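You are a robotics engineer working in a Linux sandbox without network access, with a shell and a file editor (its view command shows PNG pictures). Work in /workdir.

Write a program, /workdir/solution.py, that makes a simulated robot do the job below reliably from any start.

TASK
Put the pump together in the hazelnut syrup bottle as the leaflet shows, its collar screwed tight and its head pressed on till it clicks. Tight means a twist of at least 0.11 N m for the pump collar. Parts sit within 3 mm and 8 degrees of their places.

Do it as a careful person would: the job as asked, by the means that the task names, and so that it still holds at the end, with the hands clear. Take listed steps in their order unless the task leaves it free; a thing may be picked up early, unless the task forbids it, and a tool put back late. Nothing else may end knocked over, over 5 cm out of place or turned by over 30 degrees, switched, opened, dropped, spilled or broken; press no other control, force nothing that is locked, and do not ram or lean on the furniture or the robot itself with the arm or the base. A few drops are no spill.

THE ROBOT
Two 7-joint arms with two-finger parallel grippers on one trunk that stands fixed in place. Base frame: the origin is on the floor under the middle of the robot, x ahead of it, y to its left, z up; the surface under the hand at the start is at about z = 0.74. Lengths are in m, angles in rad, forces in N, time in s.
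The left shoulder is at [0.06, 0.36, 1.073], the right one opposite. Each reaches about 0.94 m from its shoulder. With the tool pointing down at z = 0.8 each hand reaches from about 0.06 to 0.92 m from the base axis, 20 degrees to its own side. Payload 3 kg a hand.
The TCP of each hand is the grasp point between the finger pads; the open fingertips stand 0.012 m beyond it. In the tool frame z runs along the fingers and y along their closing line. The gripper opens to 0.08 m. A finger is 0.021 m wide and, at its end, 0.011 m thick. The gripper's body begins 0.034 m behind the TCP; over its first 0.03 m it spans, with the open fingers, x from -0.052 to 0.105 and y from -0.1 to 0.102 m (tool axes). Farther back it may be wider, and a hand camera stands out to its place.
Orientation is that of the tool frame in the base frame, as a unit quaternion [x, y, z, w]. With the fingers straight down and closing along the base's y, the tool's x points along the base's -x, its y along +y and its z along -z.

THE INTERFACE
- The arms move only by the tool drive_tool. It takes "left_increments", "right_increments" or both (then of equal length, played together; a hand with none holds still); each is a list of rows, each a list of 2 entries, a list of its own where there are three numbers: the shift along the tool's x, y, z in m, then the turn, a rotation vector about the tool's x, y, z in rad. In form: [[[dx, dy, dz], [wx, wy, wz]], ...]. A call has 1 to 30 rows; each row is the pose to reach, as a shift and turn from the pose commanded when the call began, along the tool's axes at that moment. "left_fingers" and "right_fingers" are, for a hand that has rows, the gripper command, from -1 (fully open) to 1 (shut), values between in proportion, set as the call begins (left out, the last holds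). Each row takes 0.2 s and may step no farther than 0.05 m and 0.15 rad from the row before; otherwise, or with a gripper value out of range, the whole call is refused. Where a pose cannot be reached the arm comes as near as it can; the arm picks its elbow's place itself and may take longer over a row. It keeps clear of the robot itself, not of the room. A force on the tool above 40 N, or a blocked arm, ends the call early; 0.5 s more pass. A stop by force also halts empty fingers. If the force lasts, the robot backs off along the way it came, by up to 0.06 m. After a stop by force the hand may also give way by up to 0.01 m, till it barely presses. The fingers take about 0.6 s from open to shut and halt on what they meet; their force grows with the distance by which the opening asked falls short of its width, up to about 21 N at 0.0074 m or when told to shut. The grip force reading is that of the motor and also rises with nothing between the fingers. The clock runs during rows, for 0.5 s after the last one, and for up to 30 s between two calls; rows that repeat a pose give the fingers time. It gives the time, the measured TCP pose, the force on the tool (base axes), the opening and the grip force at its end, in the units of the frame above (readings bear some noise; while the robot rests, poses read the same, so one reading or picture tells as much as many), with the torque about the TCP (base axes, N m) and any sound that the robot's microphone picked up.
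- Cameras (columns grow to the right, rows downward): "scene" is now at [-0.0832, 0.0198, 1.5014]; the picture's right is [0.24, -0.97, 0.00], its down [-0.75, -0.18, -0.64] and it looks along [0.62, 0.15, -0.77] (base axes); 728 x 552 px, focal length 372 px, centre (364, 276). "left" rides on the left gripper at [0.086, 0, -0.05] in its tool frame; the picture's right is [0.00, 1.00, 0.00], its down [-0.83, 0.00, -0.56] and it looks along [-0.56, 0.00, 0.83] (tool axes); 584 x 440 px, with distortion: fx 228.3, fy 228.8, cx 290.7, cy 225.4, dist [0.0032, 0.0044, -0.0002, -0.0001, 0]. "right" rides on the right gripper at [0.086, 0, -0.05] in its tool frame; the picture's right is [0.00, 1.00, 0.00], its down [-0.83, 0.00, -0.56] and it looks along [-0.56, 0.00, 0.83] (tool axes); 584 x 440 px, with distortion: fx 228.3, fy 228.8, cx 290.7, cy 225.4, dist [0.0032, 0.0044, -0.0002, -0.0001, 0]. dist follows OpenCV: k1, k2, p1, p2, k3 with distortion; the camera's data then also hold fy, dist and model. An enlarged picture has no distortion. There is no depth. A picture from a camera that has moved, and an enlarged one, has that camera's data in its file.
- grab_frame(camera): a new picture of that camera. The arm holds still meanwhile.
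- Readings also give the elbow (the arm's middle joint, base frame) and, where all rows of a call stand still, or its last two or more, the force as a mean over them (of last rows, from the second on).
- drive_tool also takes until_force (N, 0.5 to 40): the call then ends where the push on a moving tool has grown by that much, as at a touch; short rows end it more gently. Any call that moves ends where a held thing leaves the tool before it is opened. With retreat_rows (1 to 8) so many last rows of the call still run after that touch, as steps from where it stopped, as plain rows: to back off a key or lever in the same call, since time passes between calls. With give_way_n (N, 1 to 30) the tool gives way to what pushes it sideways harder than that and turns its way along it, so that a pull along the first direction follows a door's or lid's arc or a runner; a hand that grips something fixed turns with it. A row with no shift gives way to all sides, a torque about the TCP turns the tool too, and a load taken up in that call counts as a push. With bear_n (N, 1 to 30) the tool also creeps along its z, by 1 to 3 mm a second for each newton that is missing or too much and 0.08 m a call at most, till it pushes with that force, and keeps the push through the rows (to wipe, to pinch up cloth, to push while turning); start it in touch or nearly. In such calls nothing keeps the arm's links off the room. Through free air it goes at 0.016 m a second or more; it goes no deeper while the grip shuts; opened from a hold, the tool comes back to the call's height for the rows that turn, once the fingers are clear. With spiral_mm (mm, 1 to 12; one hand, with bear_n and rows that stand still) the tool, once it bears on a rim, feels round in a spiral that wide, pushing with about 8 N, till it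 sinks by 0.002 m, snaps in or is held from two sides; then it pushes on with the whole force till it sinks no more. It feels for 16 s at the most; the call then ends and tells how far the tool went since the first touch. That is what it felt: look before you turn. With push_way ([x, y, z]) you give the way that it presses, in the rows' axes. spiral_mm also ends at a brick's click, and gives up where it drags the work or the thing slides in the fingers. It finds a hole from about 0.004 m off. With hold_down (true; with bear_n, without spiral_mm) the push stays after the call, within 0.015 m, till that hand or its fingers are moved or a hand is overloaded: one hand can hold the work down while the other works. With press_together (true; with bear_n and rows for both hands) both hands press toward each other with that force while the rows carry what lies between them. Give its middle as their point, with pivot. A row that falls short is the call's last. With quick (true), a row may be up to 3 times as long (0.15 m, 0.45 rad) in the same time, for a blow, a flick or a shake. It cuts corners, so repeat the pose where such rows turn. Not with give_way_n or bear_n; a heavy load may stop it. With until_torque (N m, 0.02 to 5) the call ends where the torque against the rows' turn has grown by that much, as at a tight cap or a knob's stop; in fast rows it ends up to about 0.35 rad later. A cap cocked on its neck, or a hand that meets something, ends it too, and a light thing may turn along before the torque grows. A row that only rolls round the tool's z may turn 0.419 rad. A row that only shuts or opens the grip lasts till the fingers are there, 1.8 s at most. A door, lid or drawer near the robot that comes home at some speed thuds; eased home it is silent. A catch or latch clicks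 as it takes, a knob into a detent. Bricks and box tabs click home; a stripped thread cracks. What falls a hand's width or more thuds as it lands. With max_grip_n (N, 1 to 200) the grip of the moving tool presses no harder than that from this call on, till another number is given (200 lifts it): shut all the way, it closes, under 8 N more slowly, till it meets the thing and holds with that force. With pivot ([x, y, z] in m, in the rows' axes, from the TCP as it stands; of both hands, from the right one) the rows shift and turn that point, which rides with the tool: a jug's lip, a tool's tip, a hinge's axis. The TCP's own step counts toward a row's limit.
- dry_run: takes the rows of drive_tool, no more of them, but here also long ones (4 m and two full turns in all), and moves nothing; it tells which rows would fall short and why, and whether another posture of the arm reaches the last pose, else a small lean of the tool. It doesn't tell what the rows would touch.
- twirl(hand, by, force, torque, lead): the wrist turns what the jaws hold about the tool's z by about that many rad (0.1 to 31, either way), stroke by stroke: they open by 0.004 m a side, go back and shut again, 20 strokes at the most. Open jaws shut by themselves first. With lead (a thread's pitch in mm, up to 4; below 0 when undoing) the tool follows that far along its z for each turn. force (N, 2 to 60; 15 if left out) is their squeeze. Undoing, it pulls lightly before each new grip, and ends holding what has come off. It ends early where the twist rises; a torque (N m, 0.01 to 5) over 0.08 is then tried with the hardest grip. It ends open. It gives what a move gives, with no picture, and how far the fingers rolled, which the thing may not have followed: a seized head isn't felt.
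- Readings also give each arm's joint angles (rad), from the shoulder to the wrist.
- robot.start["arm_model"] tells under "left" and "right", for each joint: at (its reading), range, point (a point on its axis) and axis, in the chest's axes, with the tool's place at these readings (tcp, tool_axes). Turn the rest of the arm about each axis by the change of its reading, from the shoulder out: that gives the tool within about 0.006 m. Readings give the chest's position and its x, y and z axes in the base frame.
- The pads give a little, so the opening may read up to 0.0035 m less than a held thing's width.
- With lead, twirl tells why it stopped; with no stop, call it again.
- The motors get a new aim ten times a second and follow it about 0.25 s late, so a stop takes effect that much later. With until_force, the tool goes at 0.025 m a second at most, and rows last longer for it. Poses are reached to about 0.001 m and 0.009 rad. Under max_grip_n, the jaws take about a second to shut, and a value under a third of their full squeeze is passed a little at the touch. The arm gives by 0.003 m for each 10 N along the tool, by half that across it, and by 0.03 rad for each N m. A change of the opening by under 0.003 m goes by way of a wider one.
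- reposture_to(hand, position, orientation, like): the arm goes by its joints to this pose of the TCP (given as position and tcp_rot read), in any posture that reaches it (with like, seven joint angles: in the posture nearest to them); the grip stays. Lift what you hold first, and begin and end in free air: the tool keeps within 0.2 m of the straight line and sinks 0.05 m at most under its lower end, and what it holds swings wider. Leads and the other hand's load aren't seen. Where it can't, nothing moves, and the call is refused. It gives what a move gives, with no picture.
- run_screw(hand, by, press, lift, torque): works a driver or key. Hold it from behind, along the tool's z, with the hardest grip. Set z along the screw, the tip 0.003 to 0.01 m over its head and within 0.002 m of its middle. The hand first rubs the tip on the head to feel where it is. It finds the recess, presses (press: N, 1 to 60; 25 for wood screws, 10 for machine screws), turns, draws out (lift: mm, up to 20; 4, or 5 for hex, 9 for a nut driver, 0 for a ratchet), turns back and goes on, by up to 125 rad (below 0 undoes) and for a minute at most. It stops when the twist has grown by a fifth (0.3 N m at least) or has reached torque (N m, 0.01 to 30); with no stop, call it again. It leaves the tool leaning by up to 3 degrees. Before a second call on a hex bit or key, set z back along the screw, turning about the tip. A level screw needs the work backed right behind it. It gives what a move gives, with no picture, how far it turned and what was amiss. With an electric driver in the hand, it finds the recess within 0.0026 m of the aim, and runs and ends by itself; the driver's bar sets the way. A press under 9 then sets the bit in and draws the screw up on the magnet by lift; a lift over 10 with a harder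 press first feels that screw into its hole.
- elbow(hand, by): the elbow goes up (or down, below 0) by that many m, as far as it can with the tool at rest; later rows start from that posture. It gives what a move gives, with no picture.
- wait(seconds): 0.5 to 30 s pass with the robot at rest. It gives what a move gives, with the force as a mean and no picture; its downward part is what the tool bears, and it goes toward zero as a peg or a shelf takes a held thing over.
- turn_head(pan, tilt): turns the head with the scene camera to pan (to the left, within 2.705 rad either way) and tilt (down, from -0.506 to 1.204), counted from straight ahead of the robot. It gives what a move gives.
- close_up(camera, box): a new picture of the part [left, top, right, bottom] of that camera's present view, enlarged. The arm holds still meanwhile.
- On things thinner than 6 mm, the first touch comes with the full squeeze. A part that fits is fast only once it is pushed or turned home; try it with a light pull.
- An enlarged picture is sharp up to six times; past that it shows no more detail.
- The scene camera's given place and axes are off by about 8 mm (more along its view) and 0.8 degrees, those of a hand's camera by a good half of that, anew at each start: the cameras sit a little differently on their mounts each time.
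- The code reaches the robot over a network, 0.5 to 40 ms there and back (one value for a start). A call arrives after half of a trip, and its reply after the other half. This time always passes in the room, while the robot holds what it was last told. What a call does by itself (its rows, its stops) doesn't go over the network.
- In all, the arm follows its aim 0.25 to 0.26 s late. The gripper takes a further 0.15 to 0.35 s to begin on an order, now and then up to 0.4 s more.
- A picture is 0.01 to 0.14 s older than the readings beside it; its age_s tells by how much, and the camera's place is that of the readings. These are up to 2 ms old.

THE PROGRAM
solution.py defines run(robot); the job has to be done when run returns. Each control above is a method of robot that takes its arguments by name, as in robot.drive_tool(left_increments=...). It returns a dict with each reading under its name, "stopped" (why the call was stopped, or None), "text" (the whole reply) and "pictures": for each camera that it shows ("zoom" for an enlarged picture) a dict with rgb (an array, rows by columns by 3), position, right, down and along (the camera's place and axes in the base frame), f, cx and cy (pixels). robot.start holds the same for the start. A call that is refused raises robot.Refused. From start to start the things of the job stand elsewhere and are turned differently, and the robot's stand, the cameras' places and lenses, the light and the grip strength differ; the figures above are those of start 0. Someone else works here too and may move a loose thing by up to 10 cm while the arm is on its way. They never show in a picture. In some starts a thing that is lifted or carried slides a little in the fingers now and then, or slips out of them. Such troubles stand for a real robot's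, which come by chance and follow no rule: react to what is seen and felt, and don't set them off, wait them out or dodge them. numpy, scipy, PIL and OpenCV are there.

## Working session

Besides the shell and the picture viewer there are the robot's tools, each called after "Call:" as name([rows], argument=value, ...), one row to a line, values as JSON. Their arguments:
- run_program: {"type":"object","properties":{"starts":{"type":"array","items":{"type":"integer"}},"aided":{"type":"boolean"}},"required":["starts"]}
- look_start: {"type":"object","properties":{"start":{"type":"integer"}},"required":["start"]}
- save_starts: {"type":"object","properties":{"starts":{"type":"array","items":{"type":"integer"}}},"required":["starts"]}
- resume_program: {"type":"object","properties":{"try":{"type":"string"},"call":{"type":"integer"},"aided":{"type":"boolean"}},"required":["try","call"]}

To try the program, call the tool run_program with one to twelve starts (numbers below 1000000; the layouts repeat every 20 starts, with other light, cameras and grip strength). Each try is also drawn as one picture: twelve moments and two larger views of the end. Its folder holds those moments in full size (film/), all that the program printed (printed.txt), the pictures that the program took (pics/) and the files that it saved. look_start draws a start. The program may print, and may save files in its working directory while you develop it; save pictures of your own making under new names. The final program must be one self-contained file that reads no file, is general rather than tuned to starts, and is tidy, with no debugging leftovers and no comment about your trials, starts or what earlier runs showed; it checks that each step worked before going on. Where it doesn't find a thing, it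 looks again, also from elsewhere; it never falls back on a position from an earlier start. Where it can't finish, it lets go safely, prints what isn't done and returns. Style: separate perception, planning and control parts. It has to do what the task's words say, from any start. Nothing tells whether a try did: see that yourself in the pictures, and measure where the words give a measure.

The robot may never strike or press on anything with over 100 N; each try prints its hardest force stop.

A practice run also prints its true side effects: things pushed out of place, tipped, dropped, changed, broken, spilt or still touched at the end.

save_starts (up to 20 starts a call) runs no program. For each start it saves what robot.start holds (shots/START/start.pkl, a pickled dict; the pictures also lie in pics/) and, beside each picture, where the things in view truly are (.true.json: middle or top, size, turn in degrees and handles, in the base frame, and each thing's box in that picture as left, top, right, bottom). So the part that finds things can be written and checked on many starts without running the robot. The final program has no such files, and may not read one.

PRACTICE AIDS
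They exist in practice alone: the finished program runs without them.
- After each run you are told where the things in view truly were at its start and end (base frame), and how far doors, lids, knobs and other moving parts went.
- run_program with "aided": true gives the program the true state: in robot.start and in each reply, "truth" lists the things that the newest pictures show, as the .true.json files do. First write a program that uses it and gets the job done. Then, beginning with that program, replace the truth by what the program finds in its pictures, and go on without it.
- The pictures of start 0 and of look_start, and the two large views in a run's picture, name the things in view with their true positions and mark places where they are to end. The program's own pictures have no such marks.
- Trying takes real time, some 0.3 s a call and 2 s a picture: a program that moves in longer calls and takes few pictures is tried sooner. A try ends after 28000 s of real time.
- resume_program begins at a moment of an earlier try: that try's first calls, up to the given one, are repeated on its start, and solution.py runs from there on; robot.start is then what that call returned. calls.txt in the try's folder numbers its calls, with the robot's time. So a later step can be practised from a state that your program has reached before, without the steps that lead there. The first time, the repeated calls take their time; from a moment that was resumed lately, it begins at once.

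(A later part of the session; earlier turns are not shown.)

```bash
cd /workdir; cat > lib.py <<'E'
import numpy as np, math
from scipy.spatial.transform import Rotation as Rot, Slerp
from PIL import Image
DOWN=np.array([[-1.,0,0],[0,1,0],[0,0,-1]])
def Rz(a): return Rot.from_rotvec([0,0,a]).as_matrix()
def Ry(a): return Rot.from_rotvec([0,a,0]).as_matrix()
def Rx(a): return Rot.from_rotvec([a,0,0]).as_matrix()
class Arm:
    def __init__(s,robot,side,st):
        s.robot=robot; s.side=side; s.st=st
        s.p=np.array(st['r'][side+'_position'],float); s.R=Rot.from_quat(st['r'][side+'_tcp_rot']).as_matrix()
    def sync(s):
        r=s.st['r']; s.p=np.array(r[s.side+'_position'],float); s.R=Rot.from_quat(r[s.side+'_tcp_rot']).as_matrix()
    def rows(s,p,R,step=0.04,turn=0.14):
        dp=s.R.T@(np.asarray(p)-s.p); rv=Rot.from_matrix(s.R.T@R).as_rotvec()
        n=max(1,int(math.ceil(max(np.linalg.norm(dp)/step,np.linalg.norm(rv)/turn))))
        return dp,rv,n
    def go(s,p,R=None,step=0.04,turn=0.14,fingers=None,hold=0,**kw):
        R=s.R if R is None else R
        while True:
            dp,rv,n=s.rows(p,R,step,turn)
            m=min(n,30-hold)
            rows=[[list(map(float,dp*(i+1)/n)),list(map(float,rv*(i+1)/n))] for i in range(m)]
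            rows+= [rows[-1]]*hold
            a={s.side+'_increments':rows}
            if fingers is not None: a[s.side+'_fingers']=fingers
            r=s.robot.drive_tool(**a,**kw); s.st['r']=r
            s.p=s.p+s.R@(dp*m/n); s.R=s.R@Rot.from_rotvec(rv*m/n).as_matrix()
            if r['stopped']:
                print('STOP',r['stopped']); s.sync(); return r
            if m==n: return r
def project(pic,P):
    d=np.asarray(P)-pic['position']
    z=d@pic['along']
    return np.array([pic['cx']+pic['f']*(d@pic['right'])/z, pic['cy']+pic.get('fy',pic['f'])*(d@pic['down'])/z])
E
cat > solution.py <<'E'
import sys,os
sys.path.insert(0,'/workdir')
from lib import *
def run(robot):
    print(os.getcwd(), dir(robot))
    st={'r':robot.start}
    T={t['name']:t for t in robot.start['truth']} if isinstance(robot.start['truth'],list) else robot.start['truth']
    print(T)
    L=Arm(robot,'left',st); R=Arm(robot,'right',st)
    r=L.go([0.45,0.40,1.1]); print(r['text'], r.keys(), r['pictures'].keys())
    R.go([0.45,-0.40,1.1])
    r=robot.grab_frame(camera='scene'); pic=r['pictures']['scene']
    print(r['text'])
    c=project(pic,[0.805,-0.039,0.873])
    print(c)
    r=robot.close_up(camera='scene',box=[int(c[0]-85),int(c[1]-64),int(c[0]+85),int(c[1]+64)])
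    print(r['text'],{k:v for k,v in r['pictures']['zoom'].items() if k!='rgb'},r['pictures']['zoom']['rgb'].shape)
    # leaflet with the right hand
    R.go([0.55,-0.04,0.98],Ry(-0.5)@DOWN)
    r=robot.grab_frame(camera='right'); pic=r['pictures']['right']
    c=project(pic,[0.805,-0.039,0.873]); print(c)
    for dx in(-1,0,1):
        for dy in (-1,1):
            u,v=c[0]+dx*90,c[1]+dy*45
            r=robot.close_up(camera='right',box=[int(u-66),int(v-50),int(u+66),int(v+50)])
    print(r['text'],{k:v for k,v in r['pictures']['zoom'].items() if k!='rgb'},r['pictures']['zoom']['rgb'].shape)
E
```

```text
(no output)
```

Call:
run_program(starts=[1], aided=true)

```text
start 1: the program ran to its end; ended at 8 s after 12 calls; force stops 0; side effects: none; picture: runs/003_start1/film.png
truly, at the start (base frame, m): hazelnut syrup bottle middle [0.318, -0.104, 0.812], turned 59.0 degrees; pump barrel middle [0.361, 0.18, 0.825], turned -88.0 degrees; pump spring middle [0.539, 0.111, 0.758], turned 110.0 degrees; pump plunger middle [0.285, 0.172, 0.747], turned 93.0 degrees; pump collar middle [0.487, -0.14, 0.756], turned 113.0 degrees; pump head middle [0.274, -0.042, 0.753], turned 122.0 degrees; green espresso cup middle [0.455, -0.585, 0.771], turned -110.0 degrees; pump leaflet middle [0.805, -0.039, 0.873], turned -90.0 degrees; drying stand middle [0.364, 0.102, 0.773], turned -88.0 degrees; milk portion middle [0.55, -0.635, 0.753], turned -60.0 degrees
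truly, at the end (base frame, m): hazelnut syrup bottle middle [0.318, -0.104, 0.812], turned 59.0 degrees; pump barrel middle [0.361, 0.18, 0.825], turned -88.0 degrees; pump spring middle [0.539, 0.111, 0.758], turned 110.0 degrees; pump plunger middle [0.285, 0.172, 0.747], turned 93.0 degrees; pump collar middle [0.487, -0.14, 0.756], turned 113.0 degrees; pump head middle [0.274, -0.042, 0.753], turned 122.0 degrees; pump leaflet middle [0.805, -0.039, 0.873], turned -90.0 degrees; drying stand middle [0.364, 0.102, 0.773], turned -88.0 degrees; scrap tray middle [0.51, 0.56, 0.754], turned -90.0 degrees; worn burr middle [0.36, 0.56, 0.752], turned -70.0 degrees; bean funnel middle [0.43, 0.73, 0.873], turned -90.0 degrees
 0.06, 0.062], 'yaw': -110.0, 'tilt': 0, 'foot_top_z': [0.74, 0.802]}, 'pump leaflet': {'name': 'pump leaflet', 'centre': [0.805, -0.039, 0.873], 'size': [0.42, 0.193, 0.265], 'yaw': -90.0, 'tilt': 0, 'foot_top_z': [0.74, 1.005]}, 'drying stand': {'name': 'drying stand', 'centre': [0.364, 0.102, 0.773], 'size': [0.21, 0.072, 0.067], 'yaw': -88.0, 'tilt': 0, 'foot_top_z': [0.74, 0.807]}, 'milk portion': {'name': 'milk portion', 'centre': [0.55, -0.635, 0.753], 'size': [0.036, 0.036, 0.026], 'yaw': -60.0, 'tilt': 0, 'foot_top_z': [0.74, 0.766]}}
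time_s: 2.8
left_position: [0.4515, 0.3999, 1.0996]
left_tcp_rot: [0.0, 1.0, 0.0, 0.0]
left_ft_force: [-0.4, 0.9, -0.2]
left_ft_torque: [-0.01, 0.0, 0.01]
left_width: 0.08
left_gripper_force: 0.0
left_joint angles: [0.079, -0.503, -0.162, 2.492, -0.086, 1.148, -0.028]
left_elbow: [-0.0182, 0.3801, 1.3892]
right_position: [0.5291, -0.3066, 1.0579]
right_tcp_rot: [0.0, 1.0, 0.0, 0.0]
right_ft_force: [0.6, -0.3, 0.0]
right_ft_torque: [0.01, -0.05, -0.01]
right_width: 0.0801
right_gripper_force: 0.0
right_joint angles: [0.028, -0.209, 0.082, 2.34, 0.021, 1.011, 0.098]
right_elbow: [0.0754, -0.3526, 1.3997]
left joints allow a turn about the tool's z of: [4.538, -3.142]
chest position: [-0.0001, -0.0001, 1.073]
chest axes: [[1.0, 0.0, 0.0001], [0.0, 1.0, 0.0], [-0.0001, 0.0, 1.0]]
head pan, tilt: [-0.037, 1.002] dict_keys(['stopped', 'text', 'time_s', 'left_position', 'left_tcp_rot', 'left_ft_force', 'left_ft_torque', 'left_width', 'left_gripper_force', 'left_joint angles', 'left_elbow', 'right_position', 'right_tcp_rot', 'right_ft_force', 'right_ft_torque', 'right_width', 'right_gripper_force', 'right_joint angles', 'right_elbow', "left joints allow a turn about the tool's z of", 'chest position', 'chest axes', 'head pan, tilt', 'truth', 'pictures']) dict_keys([])
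taken
[364.91908107 146.86045675]
4.28 times; it has an f, cx and cy of its own {'position': array([-0.0891, -0.0029,  1.4917]), 'right': array([-3.710e-02, -9.993e-01, -1.000e-04]), 'down': array([-0.8422,  0.0313, -0.5382]), 'along': array([ 0.5378, -0.0199, -0.8428]), 'f': 1317.4, 'cx': 364.0, 'cy': 832.7, 'age_s': 0.028} (552, 728, 3)
[290.81310037 265.51920808]
4.43 times; it has an f, cx and cy of its own {'position': array([ 0.4501, -0.0398,  0.9838]), 'right': array([-0.001 ,  1.    ,  0.0026]), 'down': array([ 0.4584, -0.0019,  0.8886]), 'along': array([ 0.8887,  0.0021, -0.4584]), 'f': 1012.5, 'cx': -103.3, 'cy': -152.5, 'age_s': 0.035} (443, 584, 3)
```

```bash
cd /workdir; ls -R runs/003_start1; cat runs/003_start1/calls.txt; head -c 600 runs/003_start1/printed.txt
```

```text
runs/003_start1:
calls.txt
film
film.png
pics
printed.txt
solution.py

runs/003_start1/film:
00_0s.png
01_0s.png
02_0s.png
03_4s.png
04_4s.png
05_4s.png
06_4s.png
07_4s.png
08_4s.png
09_8s.png
10_8s.png
11_8s.png

runs/003_start1/pics:
000_left.json
000_left.png
000_right.json
000_right.png
000_scene.json
000_scene.png
003_scene.json
003_scene.png
004_zoom.json
004_zoom.png
006_right.json
006_right.png
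007_zoom.json
007_zoom.png
008_zoom.json
008_zoom.png
009_zoom.json
009_zoom.png
010_zoom.json
010_zoom.png
011_zoom.json
011_zoom.png
012_zoom.json
012_zoom.png
1 2.8 s drive_tool
2 4.1 s drive_tool
3 4.2 s grab_frame
4 4.2 s close_up
5 7.6 s drive_tool
6 7.6 s grab_frame
7 7.7 s close_up
8 7.7 s close_up
9 7.8 s close_up
10 7.8 s close_up
11 7.8 s close_up
12 7.9 s close_up
/workdir/runs/003_start1 ['Refused', '__class__', '__delattr__', '__dict__', '__dir__', '__doc__', '__eq__', '__firstlineno__', '__format__', '__ge__', '__getattr__', '__getattribute__', '__getstate__', '__gt__', '__hash__', '__init__', '__init_subclass__', '__le__', '__lt__', '__module__', '__ne__', '__new__', '__reduce__', '__reduce_ex__', '__repr__', '__setattr__', '__sizeof__', '__static_attributes__', '__str__', '__subclasshook__', '__weakref__', '_answer', '_n', 'start']
{'hazelnut syrup bottle': {'name': 'hazelnut syrup bottle', 'centre': [0.318, -0.104, 0.812], 'size': [0.059, 0.059, 0
```

View /workdir/runs/003_start1/pics/004_zoom.png

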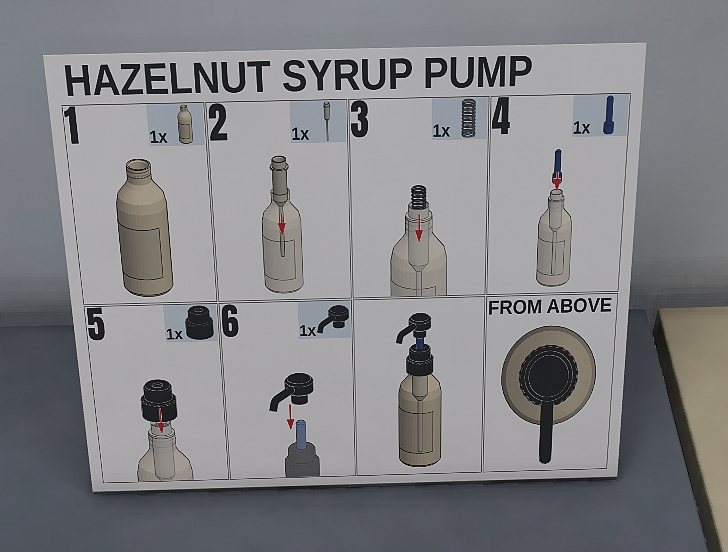

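View /workdir/runs/003_start1/pics/006_right.png

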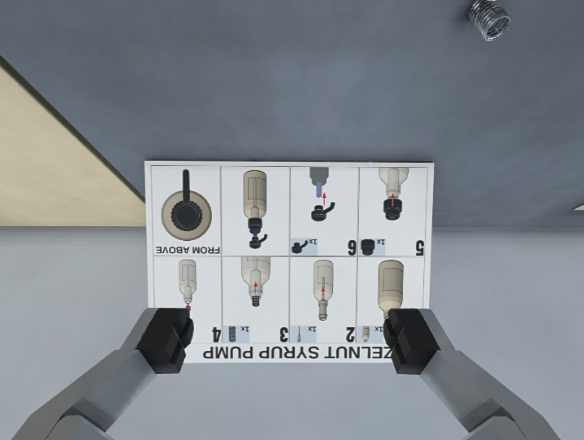

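```bash
cd /workdir; python3 -c "
from PIL import Image
W=Image.new('RGB',(584*3,443*2))
for i in range(6):
    W.paste(Image.open(f'runs/003_start1/pics/{7+i:03d}_zoom.png'),((i//2)*584,(i%2)*443))
W.rotate(180).save('pics/leaf.png')"
```

```text
(no output)
```

View /workdir/pics/leaf.png

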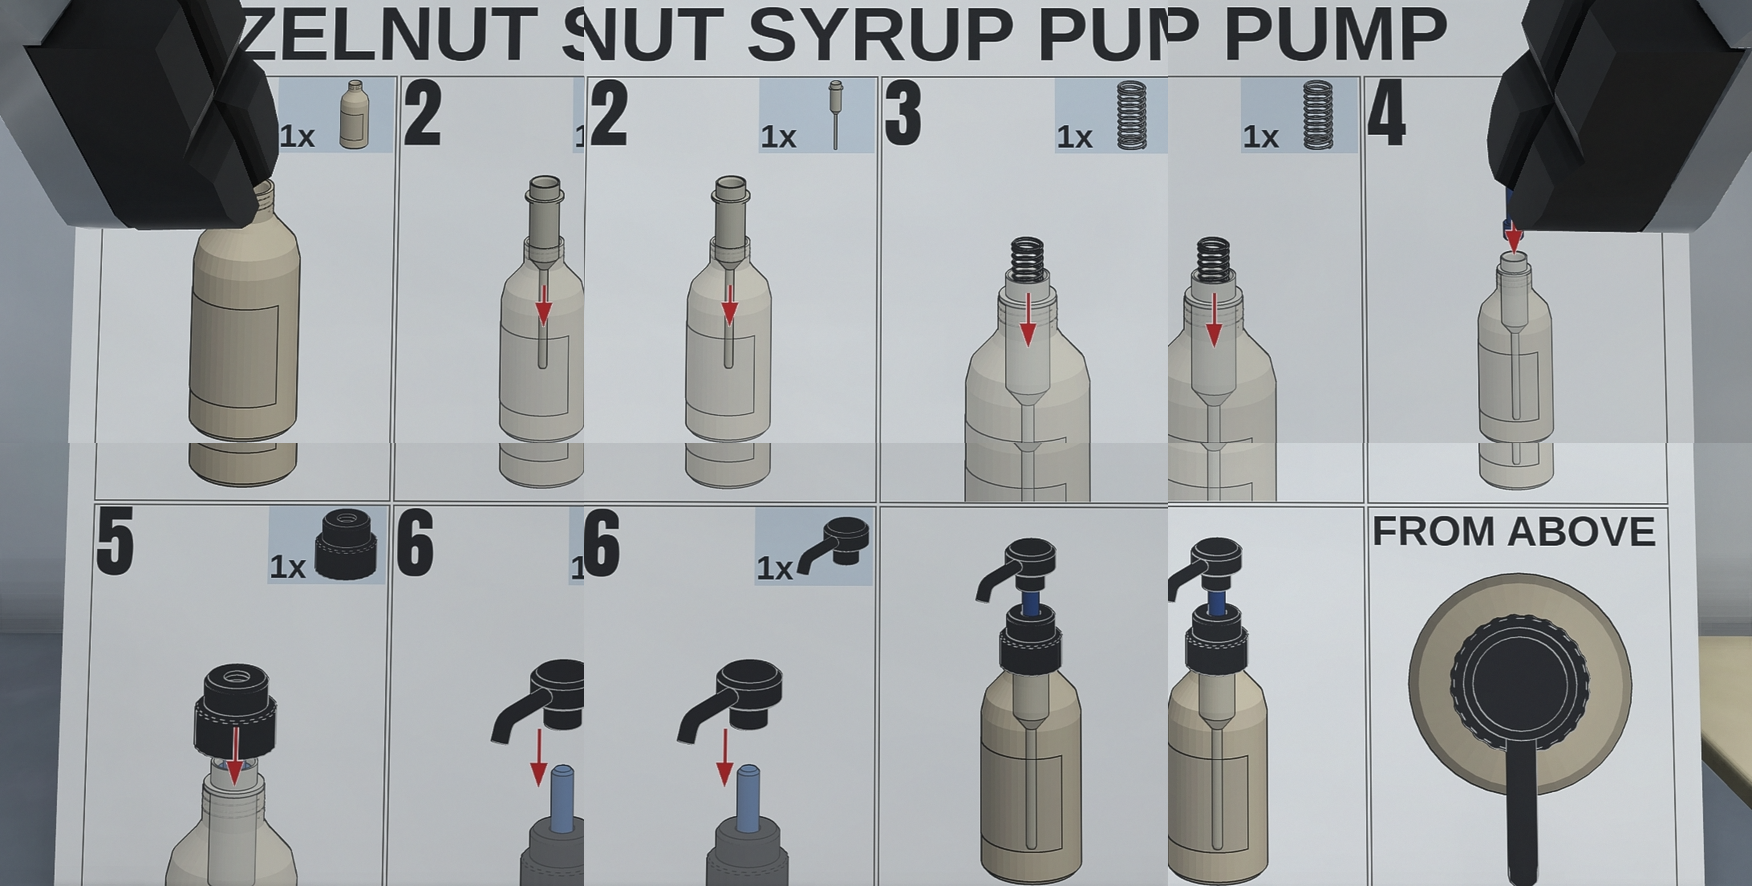

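View /workdir/runs/003_start1/film.png

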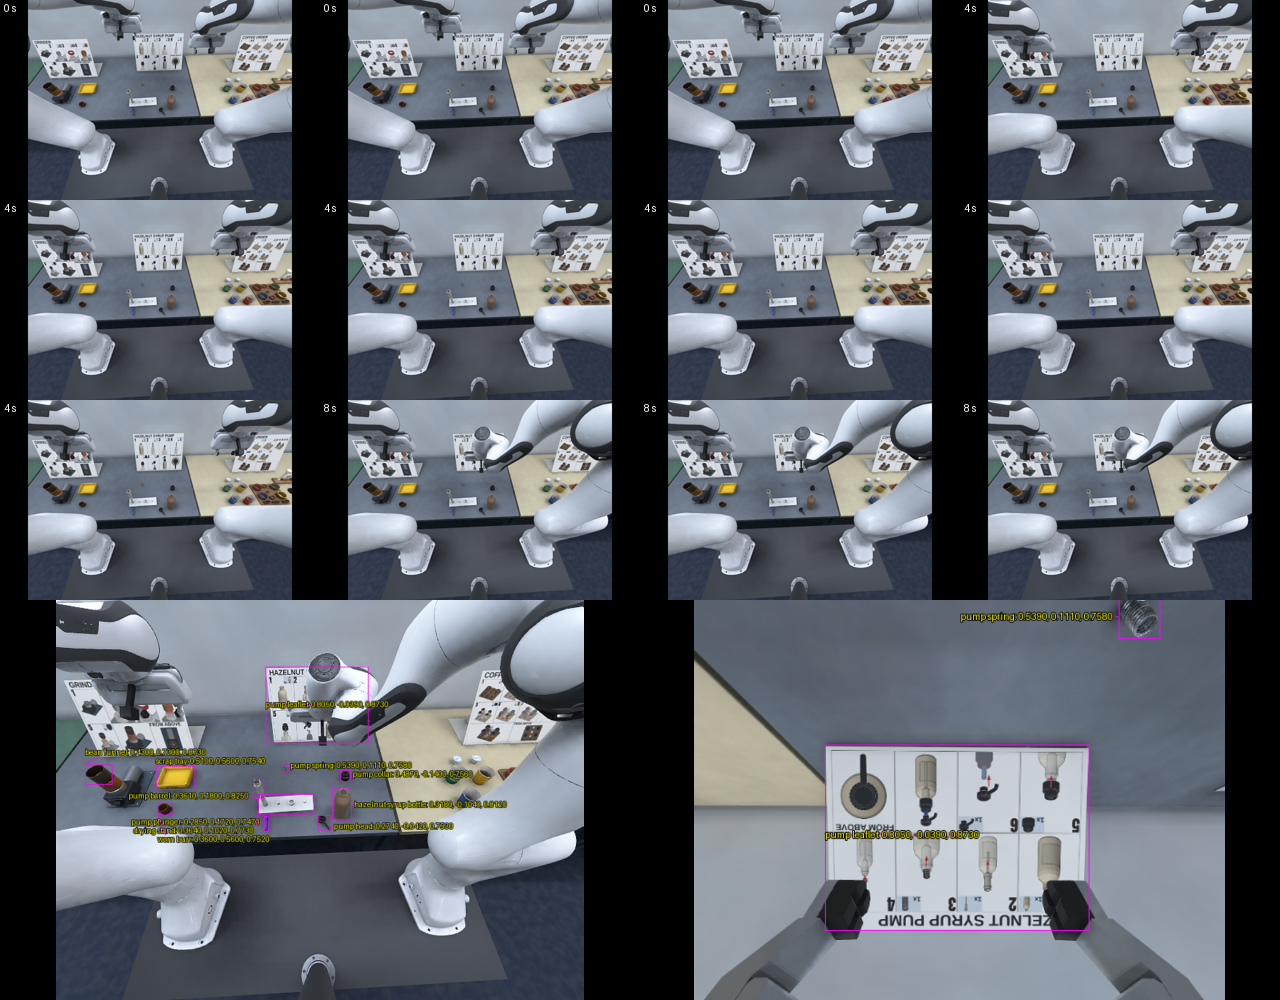

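```bash
cd /workdir; cat >> lib.py <<'E'
def zoom_at(robot,cam,pic,P,size):
    c=project(pic,P); d=(np.asarray(P)-pic['position'])@pic['along']
    H,W=pic['rgb'].shape[:2]
    h=max(size*pic['f']/d/2,H/12); w=h*W/H
    u=min(max(c[0],w),W-w); v=min(max(c[1],h),H-h)
    return robot.close_up(camera=cam,box=[int(u-w),int(v-h),int(u+w),int(v+h)])['pictures']['zoom']
CAMP=np.array([0.086,0,-0.05]); CAMA=np.array([-0.5617,0,0.8274])
E
cat > solution.py <<'E'
import sys,os
sys.path.insert(0,'/workdir')
from lib import *
import pickle
def run(robot):
    st={'r':robot.start}
    T={t['name']:t for t in robot.start['truth']}
    L=Arm(robot,'left',st); R=Arm(robot,'right',st)
    L.go([0.45,0.45,1.1]); R.go([0.45,-0.45,1.1])
    pic=robot.grab_frame(camera='scene')['pictures']['scene']
    out={}
    for n in ['hazelnut syrup bottle','pump barrel','pump spring','pump plunger','pump collar','pump head','drying stand']:
        t=T[n]; P=np.array(t['centre'])
        out[n,'scene']=zoom_at(robot,'scene',pic,P,0.1)
    for n in ['hazelnut syrup bottle','pump barrel','pump spring','pump plunger','pump collar','pump head','drying stand']:
        t=T[n]; P=np.array(t['centre'])
        A=L if P[1]>0 else R
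        A.go([P[0]-0.03,P[1],1.0],DOWN)
        A.go([P[0]-0.03,P[1],0.93],DOWN)
        pic=robot.grab_frame(camera=A.side)['pictures'][A.side]
        out[n,'hand']=zoom_at(robot,A.side,pic,P,max(t['size'])*1.2)
        A.go([P[0]-0.03,P[1],1.0],DOWN)
        A.go([0.45,0.45 if A is L else -0.45,1.1])
    pickle.dump(out,open('out.pkl','wb'))
E
```

```text
(no output)
```

Call:
run_program(starts=[0,9], aided=true)

```text
start 0: the program ran to its end; ended at 58 s after 52 calls; force stops 0; side effects: none; picture: runs/004_start0/film.png
truly, at the start (base frame, m): hazelnut syrup bottle middle [0.44, -0.026, 0.812], turned -110.0 degrees; pump barrel middle [0.571, 0.306, 0.825], turned -70.0 degrees; pump spring middle [0.616, -0.034, 0.758], turned 75.0 degrees; pump plunger middle [0.512, 0.003, 0.767], turned -142.0 degrees; pump collar middle [0.439, 0.089, 0.756], turned 132.0 degrees; pump head middle [0.711, 0.25, 0.753], turned 1.0 degrees; drying stand middle [0.597, 0.232, 0.773], turned -70.0 degrees; green espresso cup middle [0.605, -0.535, 0.771], turned -110.0 degrees; blue espresso cup middle [0.49, -0.54, 0.771], turned -85.0 degrees
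truly, at the end (base frame, m): hazelnut syrup bottle middle [0.44, -0.026, 0.812], turned -110.0 degrees; pump barrel middle [0.571, 0.306, 0.825], turned -70.0 degrees; pump spring middle [0.616, -0.034, 0.758], turned 75.0 degrees; pump plunger middle [0.512, 0.003, 0.767], turned -142.0 degrees; pump collar middle [0.439, 0.089, 0.756], turned 132.0 degrees; pump head middle [0.711, 0.25, 0.753], turned 1.0 degrees; blue espresso cup middle [0.49, -0.54, 0.771], turned -85.0 degrees; green espresso cup middle [0.605, -0.535, 0.771], turned -110.0 degrees; worn burr middle [0.51, 0.61, 0.752], turned -70.0 degrees; red espresso cup middle [0.48, -0.65, 0.771], turned -78.0 degrees; yellow espresso cup middle [0.595, -0.645, 0.771], turned -65.0 degrees; bean funnel middle [0.58, 0.78, 0.873], turned -90.0 degrees; drying stand middle [0.597, 0.232, 0.773], turned -70.0 degrees; scrap tray middle [0.66, 0.61, 0.754], turned -90.0 degrees; milk portion middle [0.7, -0.585, 0.753], turned -60.0 degrees

start 9: the program ran to its end; ended at 57 s after 52 calls; force stops 0; side effects: none; picture: runs/004_start9/film.png
truly, at the start (base frame, m): hazelnut syrup bottle middle [0.524, -0.117, 0.812], turned 17.0 degrees; pump barrel middle [0.591, 0.128, 0.825], turned -83.0 degrees; pump spring middle [0.657, 0.033, 0.747], turned -83.0 degrees; pump plunger middle [0.672, 0.19, 0.767], turned -136.0 degrees; pump collar middle [0.539, 0.256, 0.756], turned 123.0 degrees; pump head middle [0.645, -0.123, 0.753], turned 161.0 degrees; drying stand middle [0.6, 0.051, 0.773], turned -83.0 degrees; pump leaflet middle [0.836, 0.069, 0.873], turned -96.0 degrees; worn burr middle [0.46, 0.51, 0.752], turned -70.0 degrees
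truly, at the end (base frame, m): hazelnut syrup bottle middle [0.524, -0.117, 0.812], turned 17.0 degrees; pump barrel middle [0.591, 0.128, 0.825], turned -83.0 degrees; pump spring middle [0.657, 0.033, 0.747], turned -83.0 degrees; pump plunger middle [0.672, 0.19, 0.767], turned -136.0 degrees; pump collar middle [0.539, 0.256, 0.756], turned 123.0 degrees; pump head middle [0.645, -0.123, 0.753], turned 161.0 degrees; bean funnel middle [0.53, 0.68, 0.873], turned -90.0 degrees; worn burr middle [0.46, 0.51, 0.752], turned -70.0 degrees; blue espresso cup middle [0.44, -0.64, 0.771], turned -85.0 degrees; scrap tray middle [0.61, 0.51, 0.754], turned -90.0 degrees; green espresso cup middle [0.555, -0.635, 0.771], turned -110.0 degrees
```

```bash
cd /workdir; python3 -c "
import pickle
from PIL import Image
for s in (0,9):
  o=pickle.load(open(f'runs/004_start{s}/out.pkl','rb'))
  for kind in('scene','hand'):
    ims=[v['rgb'] for k,v in o.items() if k[1]==kind]
    W=Image.new('RGB',(480*4,362*2))
    for i,im in enumerate(ims):
        im=Image.fromarray(im).resize((480,362))
        if kind=='hand': im=im.rotate(180)
        W.paste(im,((i%4)*480,(i//4)*362))
    W.save(f'pics/p{s}{kind}.png')
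"
```

```text
(no output)
```

View /workdir/pics/p0hand.png

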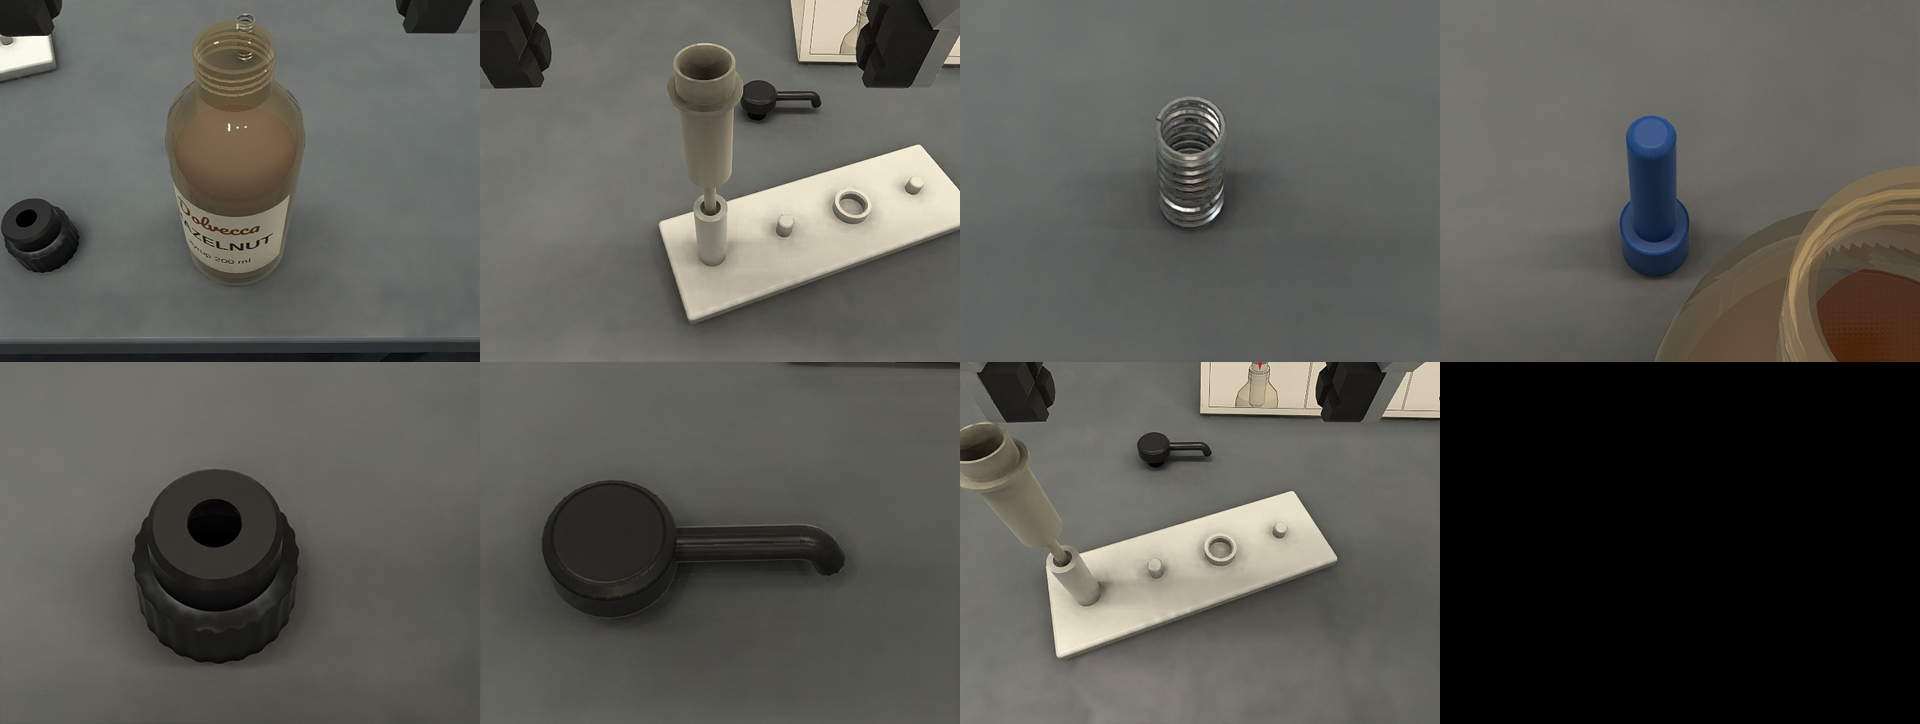

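View /workdir/pics/p9hand.png

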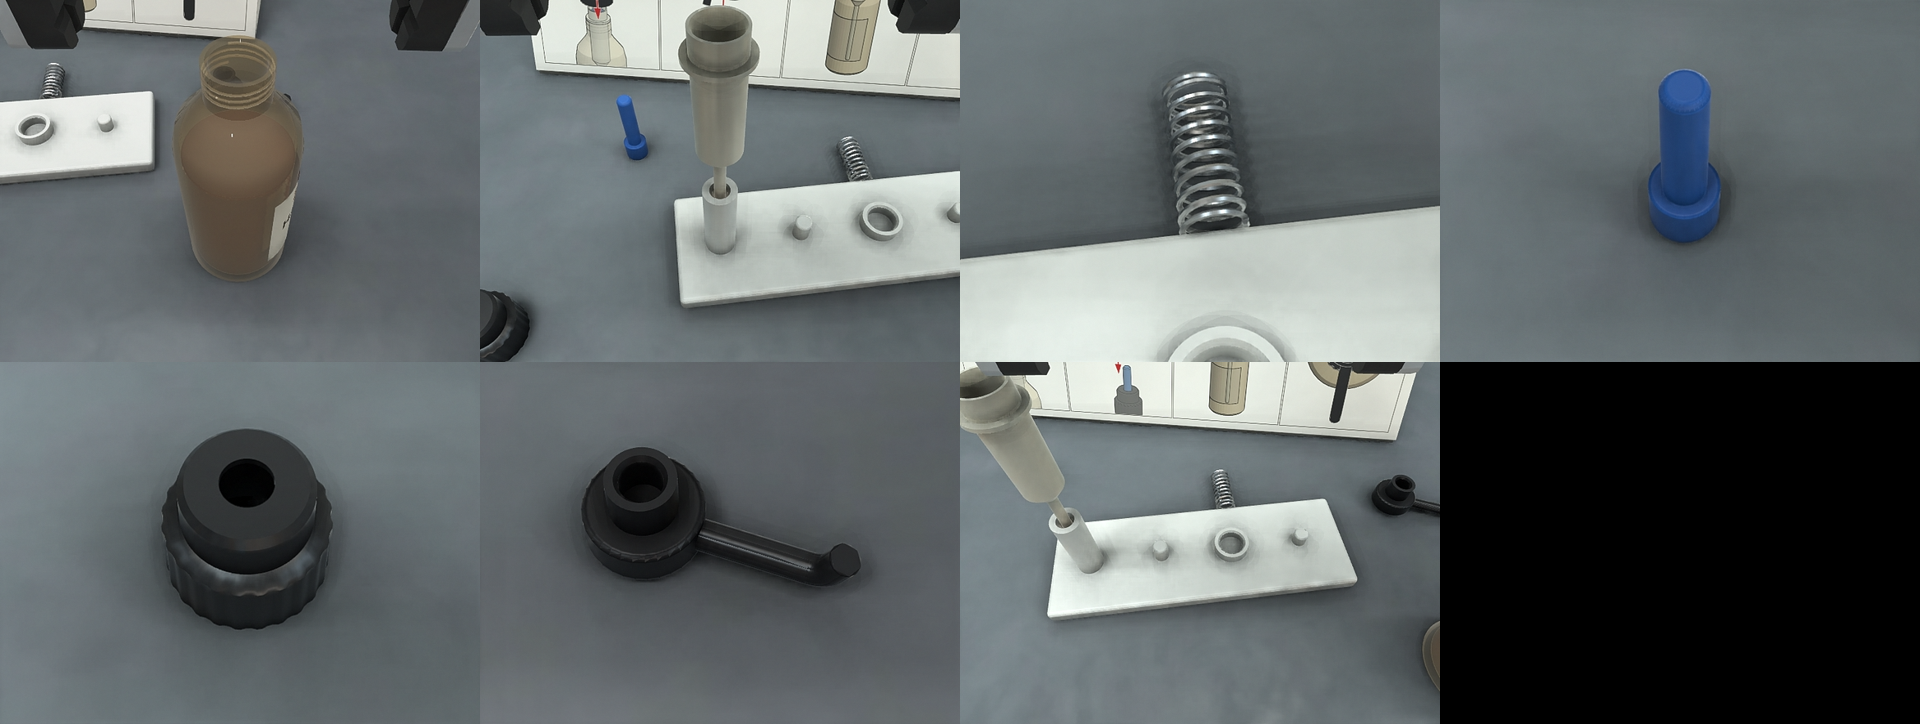

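View /workdir/pics/p0scene.png

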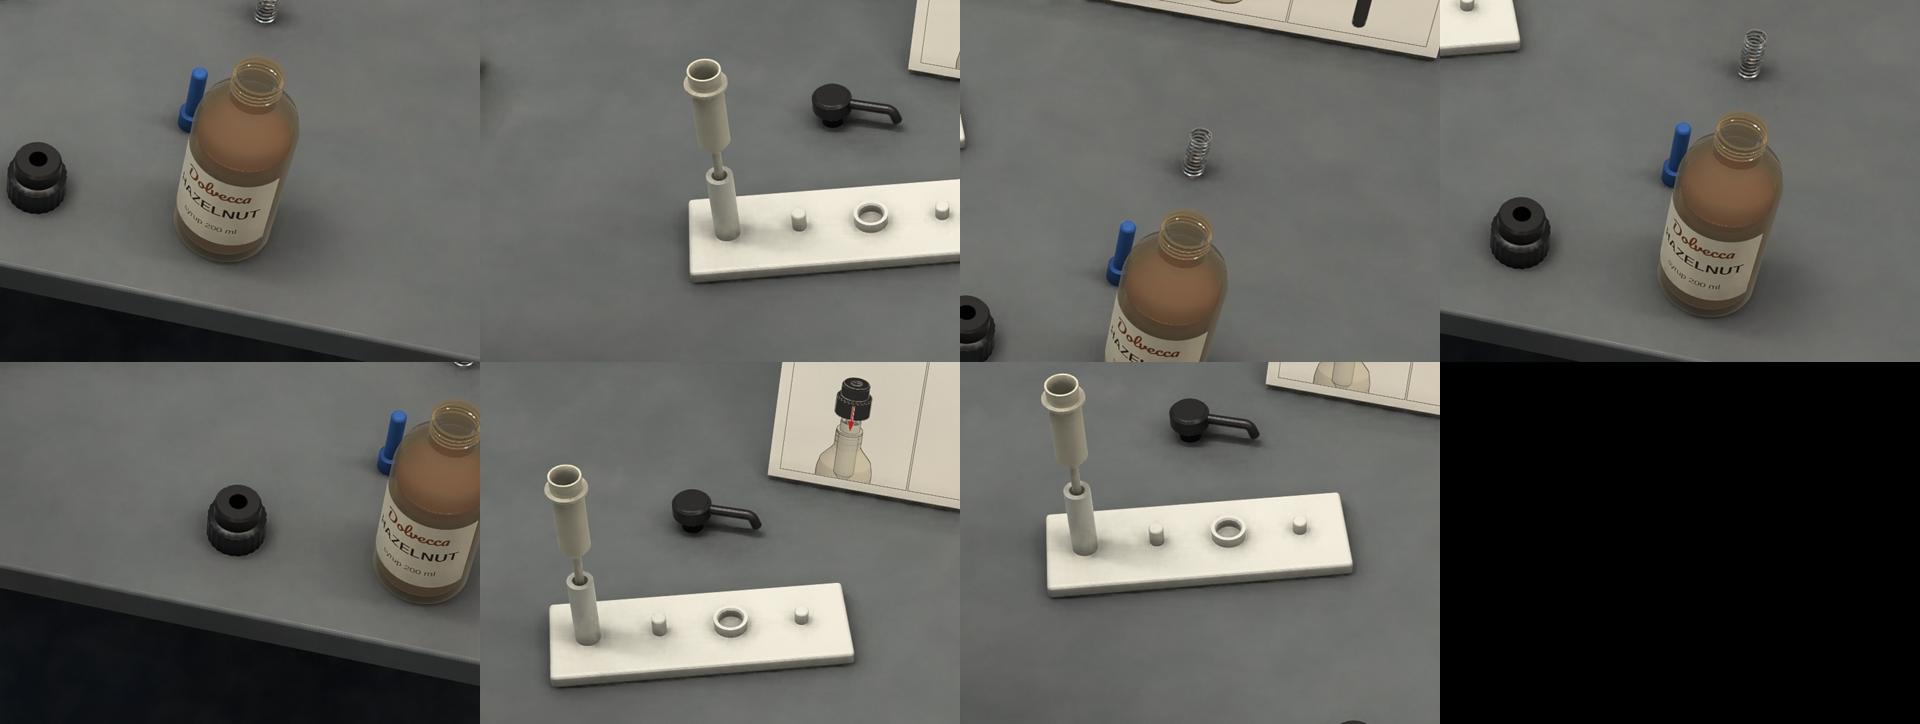

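```bash
cd /workdir; cat >> lib.py <<'E'
def frame(z,x):
    z=np.array(z,float); z/=np.linalg.norm(z); x=np.array(x,float); x-=z*(x@z); x/=np.linalg.norm(x)
    return np.stack([x,np.cross(z,x),z],1)
def repo(A,p,R,like=None):
    kw={} if like is None else {'like':list(map(float,like))}
    r=A.robot.reposture_to(hand=A.side,position=list(map(float,p)),orientation=list(map(float,Rot.from_matrix(R).as_quat())),**kw)
    A.st['r']=r; A.p=np.array(p,float); A.R=R; return r
E
cat > solution.py <<'E'
import sys,os
sys.path.insert(0,'/workdir')
from lib import *
import pickle
def run(robot):
    st={'r':robot.start}
    L=Arm(robot,'left',st); R=Arm(robot,'right',st)
    L.go([0.45,0.45,1.1]); R.go([0.45,-0.15,1.08])
    # left camera looks horizontally along -y
    Rl=frame([0,-np.cos(0.596),-np.sin(0.596)],[0,0,-1])
    r=repo(L,[0.45,0.15,1.12],Rl); print(r['text'])
    out=[]
    for yaw in (0,np.pi/2,-np.pi/2):
        r=R.go([0.45,-0.15,1.08],Rz(yaw)@DOWN,hold=2); print(r['text'])
        pic=robot.grab_frame(camera='left')['pictures']['left']
        out.append((r,pic,zoom_at(robot,'left',pic,R.p+[0,0,0.08],0.25),zoom_at(robot,'left',pic,R.p+[0,0,0.01],0.07)))
    for f in (0,0.5,1):
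        r=R.go(R.p,fingers=f,hold=5); print(f,r['right_width'],r['right_gripper_force'])
        pic=robot.grab_frame(camera='left')['pictures']['left']
        p2=robot.grab_frame(camera='right')['pictures']['right']
        out.append((r,p2,zoom_at(robot,'right',p2,R.p,0.05),zoom_at(robot,'left',pic,R.p+[0,0,0.01],0.07)))
    pickle.dump(out,open('out.pkl','wb'))
E
```

```text
(no output)
```

Call:
run_program(starts=[0], aided=true)

```text
start 0: the program ran to its end; ended at 24 s after 30 calls; force stops 0; side effects: none; picture: runs/005_start0/film.png
truly, at the start (base frame, m): hazelnut syrup bottle middle [0.44, -0.026, 0.812], turned -110.0 degrees; pump barrel middle [0.571, 0.306, 0.825], turned -70.0 degrees; pump spring middle [0.616, -0.034, 0.758], turned 75.0 degrees; pump plunger middle [0.512, 0.003, 0.767], turned -142.0 degrees; pump collar middle [0.439, 0.089, 0.756], turned 132.0 degrees; pump head middle [0.711, 0.25, 0.753], turned 1.0 degrees; drying stand middle [0.597, 0.232, 0.773], turned -70.0 degrees; green espresso cup middle [0.605, -0.535, 0.771], turned -110.0 degrees; blue espresso cup middle [0.49, -0.54, 0.771], turned -85.0 degrees
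truly, at the end (base frame, m): hazelnut syrup bottle middle [0.44, -0.026, 0.812], turned -110.0 degrees; pump barrel middle [0.571, 0.306, 0.825], turned -70.0 degrees; pump spring middle [0.616, -0.034, 0.758], turned 75.0 degrees; pump plunger middle [0.512, 0.003, 0.767], turned -142.0 degrees; pump collar middle [0.439, 0.089, 0.756], turned 132.0 degrees; pump head middle [0.711, 0.25, 0.753], turned 1.0 degrees; drying stand middle [0.597, 0.232, 0.773], turned -70.0 degrees
eft_width: 0.0801
left_gripper_force: 0.0
left_joint angles: [1.312, -0.848, -0.988, 2.635, 0.344, 0.656, -1.44]
left_elbow: [0.0769, 0.5764, 1.3105]
right_position: [0.4488, -0.1499, 1.0794]
right_tcp_rot: [0.0, 1.0, 0.0, 0.0]
right_ft_force: [0.0, 0.4, -0.6]
right_mean force: [-0.15, 0.0, -0.02]
right_ft_torque: [0.01, -0.02, -0.04]
right_width: 0.08
right_gripper_force: 0.1
right_joint angles: [0.248, -0.333, 0.23, 2.396, 0.086, 1.072, 0.426]
right_elbow: [0.0283, -0.3474, 1.3985]
right joints allow a turn about the tool's z of: [1.745, -4.189]
chest position: [0.0002, 0.0, 1.073]
chest axes: [[1.0, 0.0, 0.0], [0.0, 1.0, 0.0], [0.0, 0.0, 1.0]]
head pan, tilt: [0.241, 0.881]
time_s: 10.8
left_position: [0.4502, 0.15, 1.12]
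left_tcp_rot: [0.626, 0.624, -0.331, 0.331]
left_ft_force: [0.0, -0.3, 0.1]
left_mean force: [0.1, -0.06, -0.32]
left_ft_torque: [0.02, 0.0, 0.0]
left_width: 0.0801
left_gripper_force: 0.1
left_joint angles: [1.311, -0.848, -0.988, 2.635, 0.344, 0.656, -1.44]
left_elbow: [0.0738, 0.5801, 1.3171]
right_position: [0.4498, -0.1499, 1.0804]
right_tcp_rot: [0.708, -0.707, 0.0, 0.001]
right_ft_force: [0.0, 0.0, -0.8]
right_mean force: [0.02, -0.09, 0.1]
right_ft_torque: [-0.01, -0.02, -0.02]
right_width: 0.08
right_gripper_force: 0.0
right_joint angles: [0.456, -0.321, 0.037, 2.391, 0.012, 1.073, -1.089]
right_elbow: [0.0416, -0.3691, 1.4018]
right joints allow a turn about the tool's z of: [3.316, -2.618]
chest position: [0.0002, 0.0, 1.073]
chest axes: [[1.0, 0.0, 0.0], [0.0, 1.0, 0.0], [0.0, 0.0, 1.0]]
head pan, tilt: [0.241, 0.881]
time_s: 16.4
left_position: [0.4502, 0.15, 1.12]
left_tcp_rot: [0.626, 0.624, -0.331, 0.331]
left_ft_force: [0.8, 0.2, 0.2]
left_mean force: [0.34, 0.03, -0.04]
left_ft_torque: [0.01, 0.0, 0.02]
left_width: 0.0801
left_gripper_force: 0.0
left_joint angles: [1.311, -0.848, -0.988, 2.635, 0.344, 0.656, -1.44]
left_elbow: [0.0738, 0.5801, 1.3171]
right_position: [0.4496, -0.1496, 1.0793]
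right_tcp_rot: [0.706, 0.708, -0.001, 0.0]
right_ft_force: [-0.8, 0.3, 0.0]
right_mean force: [0.02, 0.07, -0.14]
right_ft_torque: [-0.01, 0.0, 0.0]
right_width: 0.08
right_gripper_force: 0.0
right_joint angles: [0.016, -0.356, 0.447, 2.389, 0.171, 1.084, 1.927]
right_elbow: [0.0192, -0.3242, 1.3945]
right joints allow a turn about the tool's z of: [0.175, -5.76]
chest position: [0.0002, 0.0, 1.073]
chest axes: [[1.0, 0.0, 0.0], [0.0, 1.0, 0.0], [0.0, 0.0, 1.0]]
head pan, tilt: [0.241, 0.881]
0 0.04 0.1
0.5 0.0199 0.0
1 0.0 16.7
```

```bash
cd /workdir; cat > mont.py <<'E'
from PIL import Image
import numpy as np
def mont(ims,path,cols=3,size=(584,440),rot=False):
    rows=(len(ims)+cols-1)//cols
    W=Image.new('RGB',(size[0]*cols,size[1]*rows))
    for i,im in enumerate(ims):
        if isinstance(im,dict): im=im['rgb']
        if isinstance(im,str): im=Image.open(im)
        elif isinstance(im,np.ndarray): im=Image.fromarray(im)
        im=im.convert('RGB').resize(size)
        if rot: im=im.rotate(180)
        W.paste(im,((i%cols)*size[0],(i//cols)*size[1]))
    W.save(path)
E
python3 -c "
import pickle
from mont import *
o=pickle.load(open('runs/005_start0/out.pkl','rb'))
mont([p for e in o[:3] for p in e[1:]],'pics/a.png',rot=True)
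mont([p for e in o[3:] for p in e[1:]],'pics/b.png',rot=True)
"
```

```text
(no output)
```

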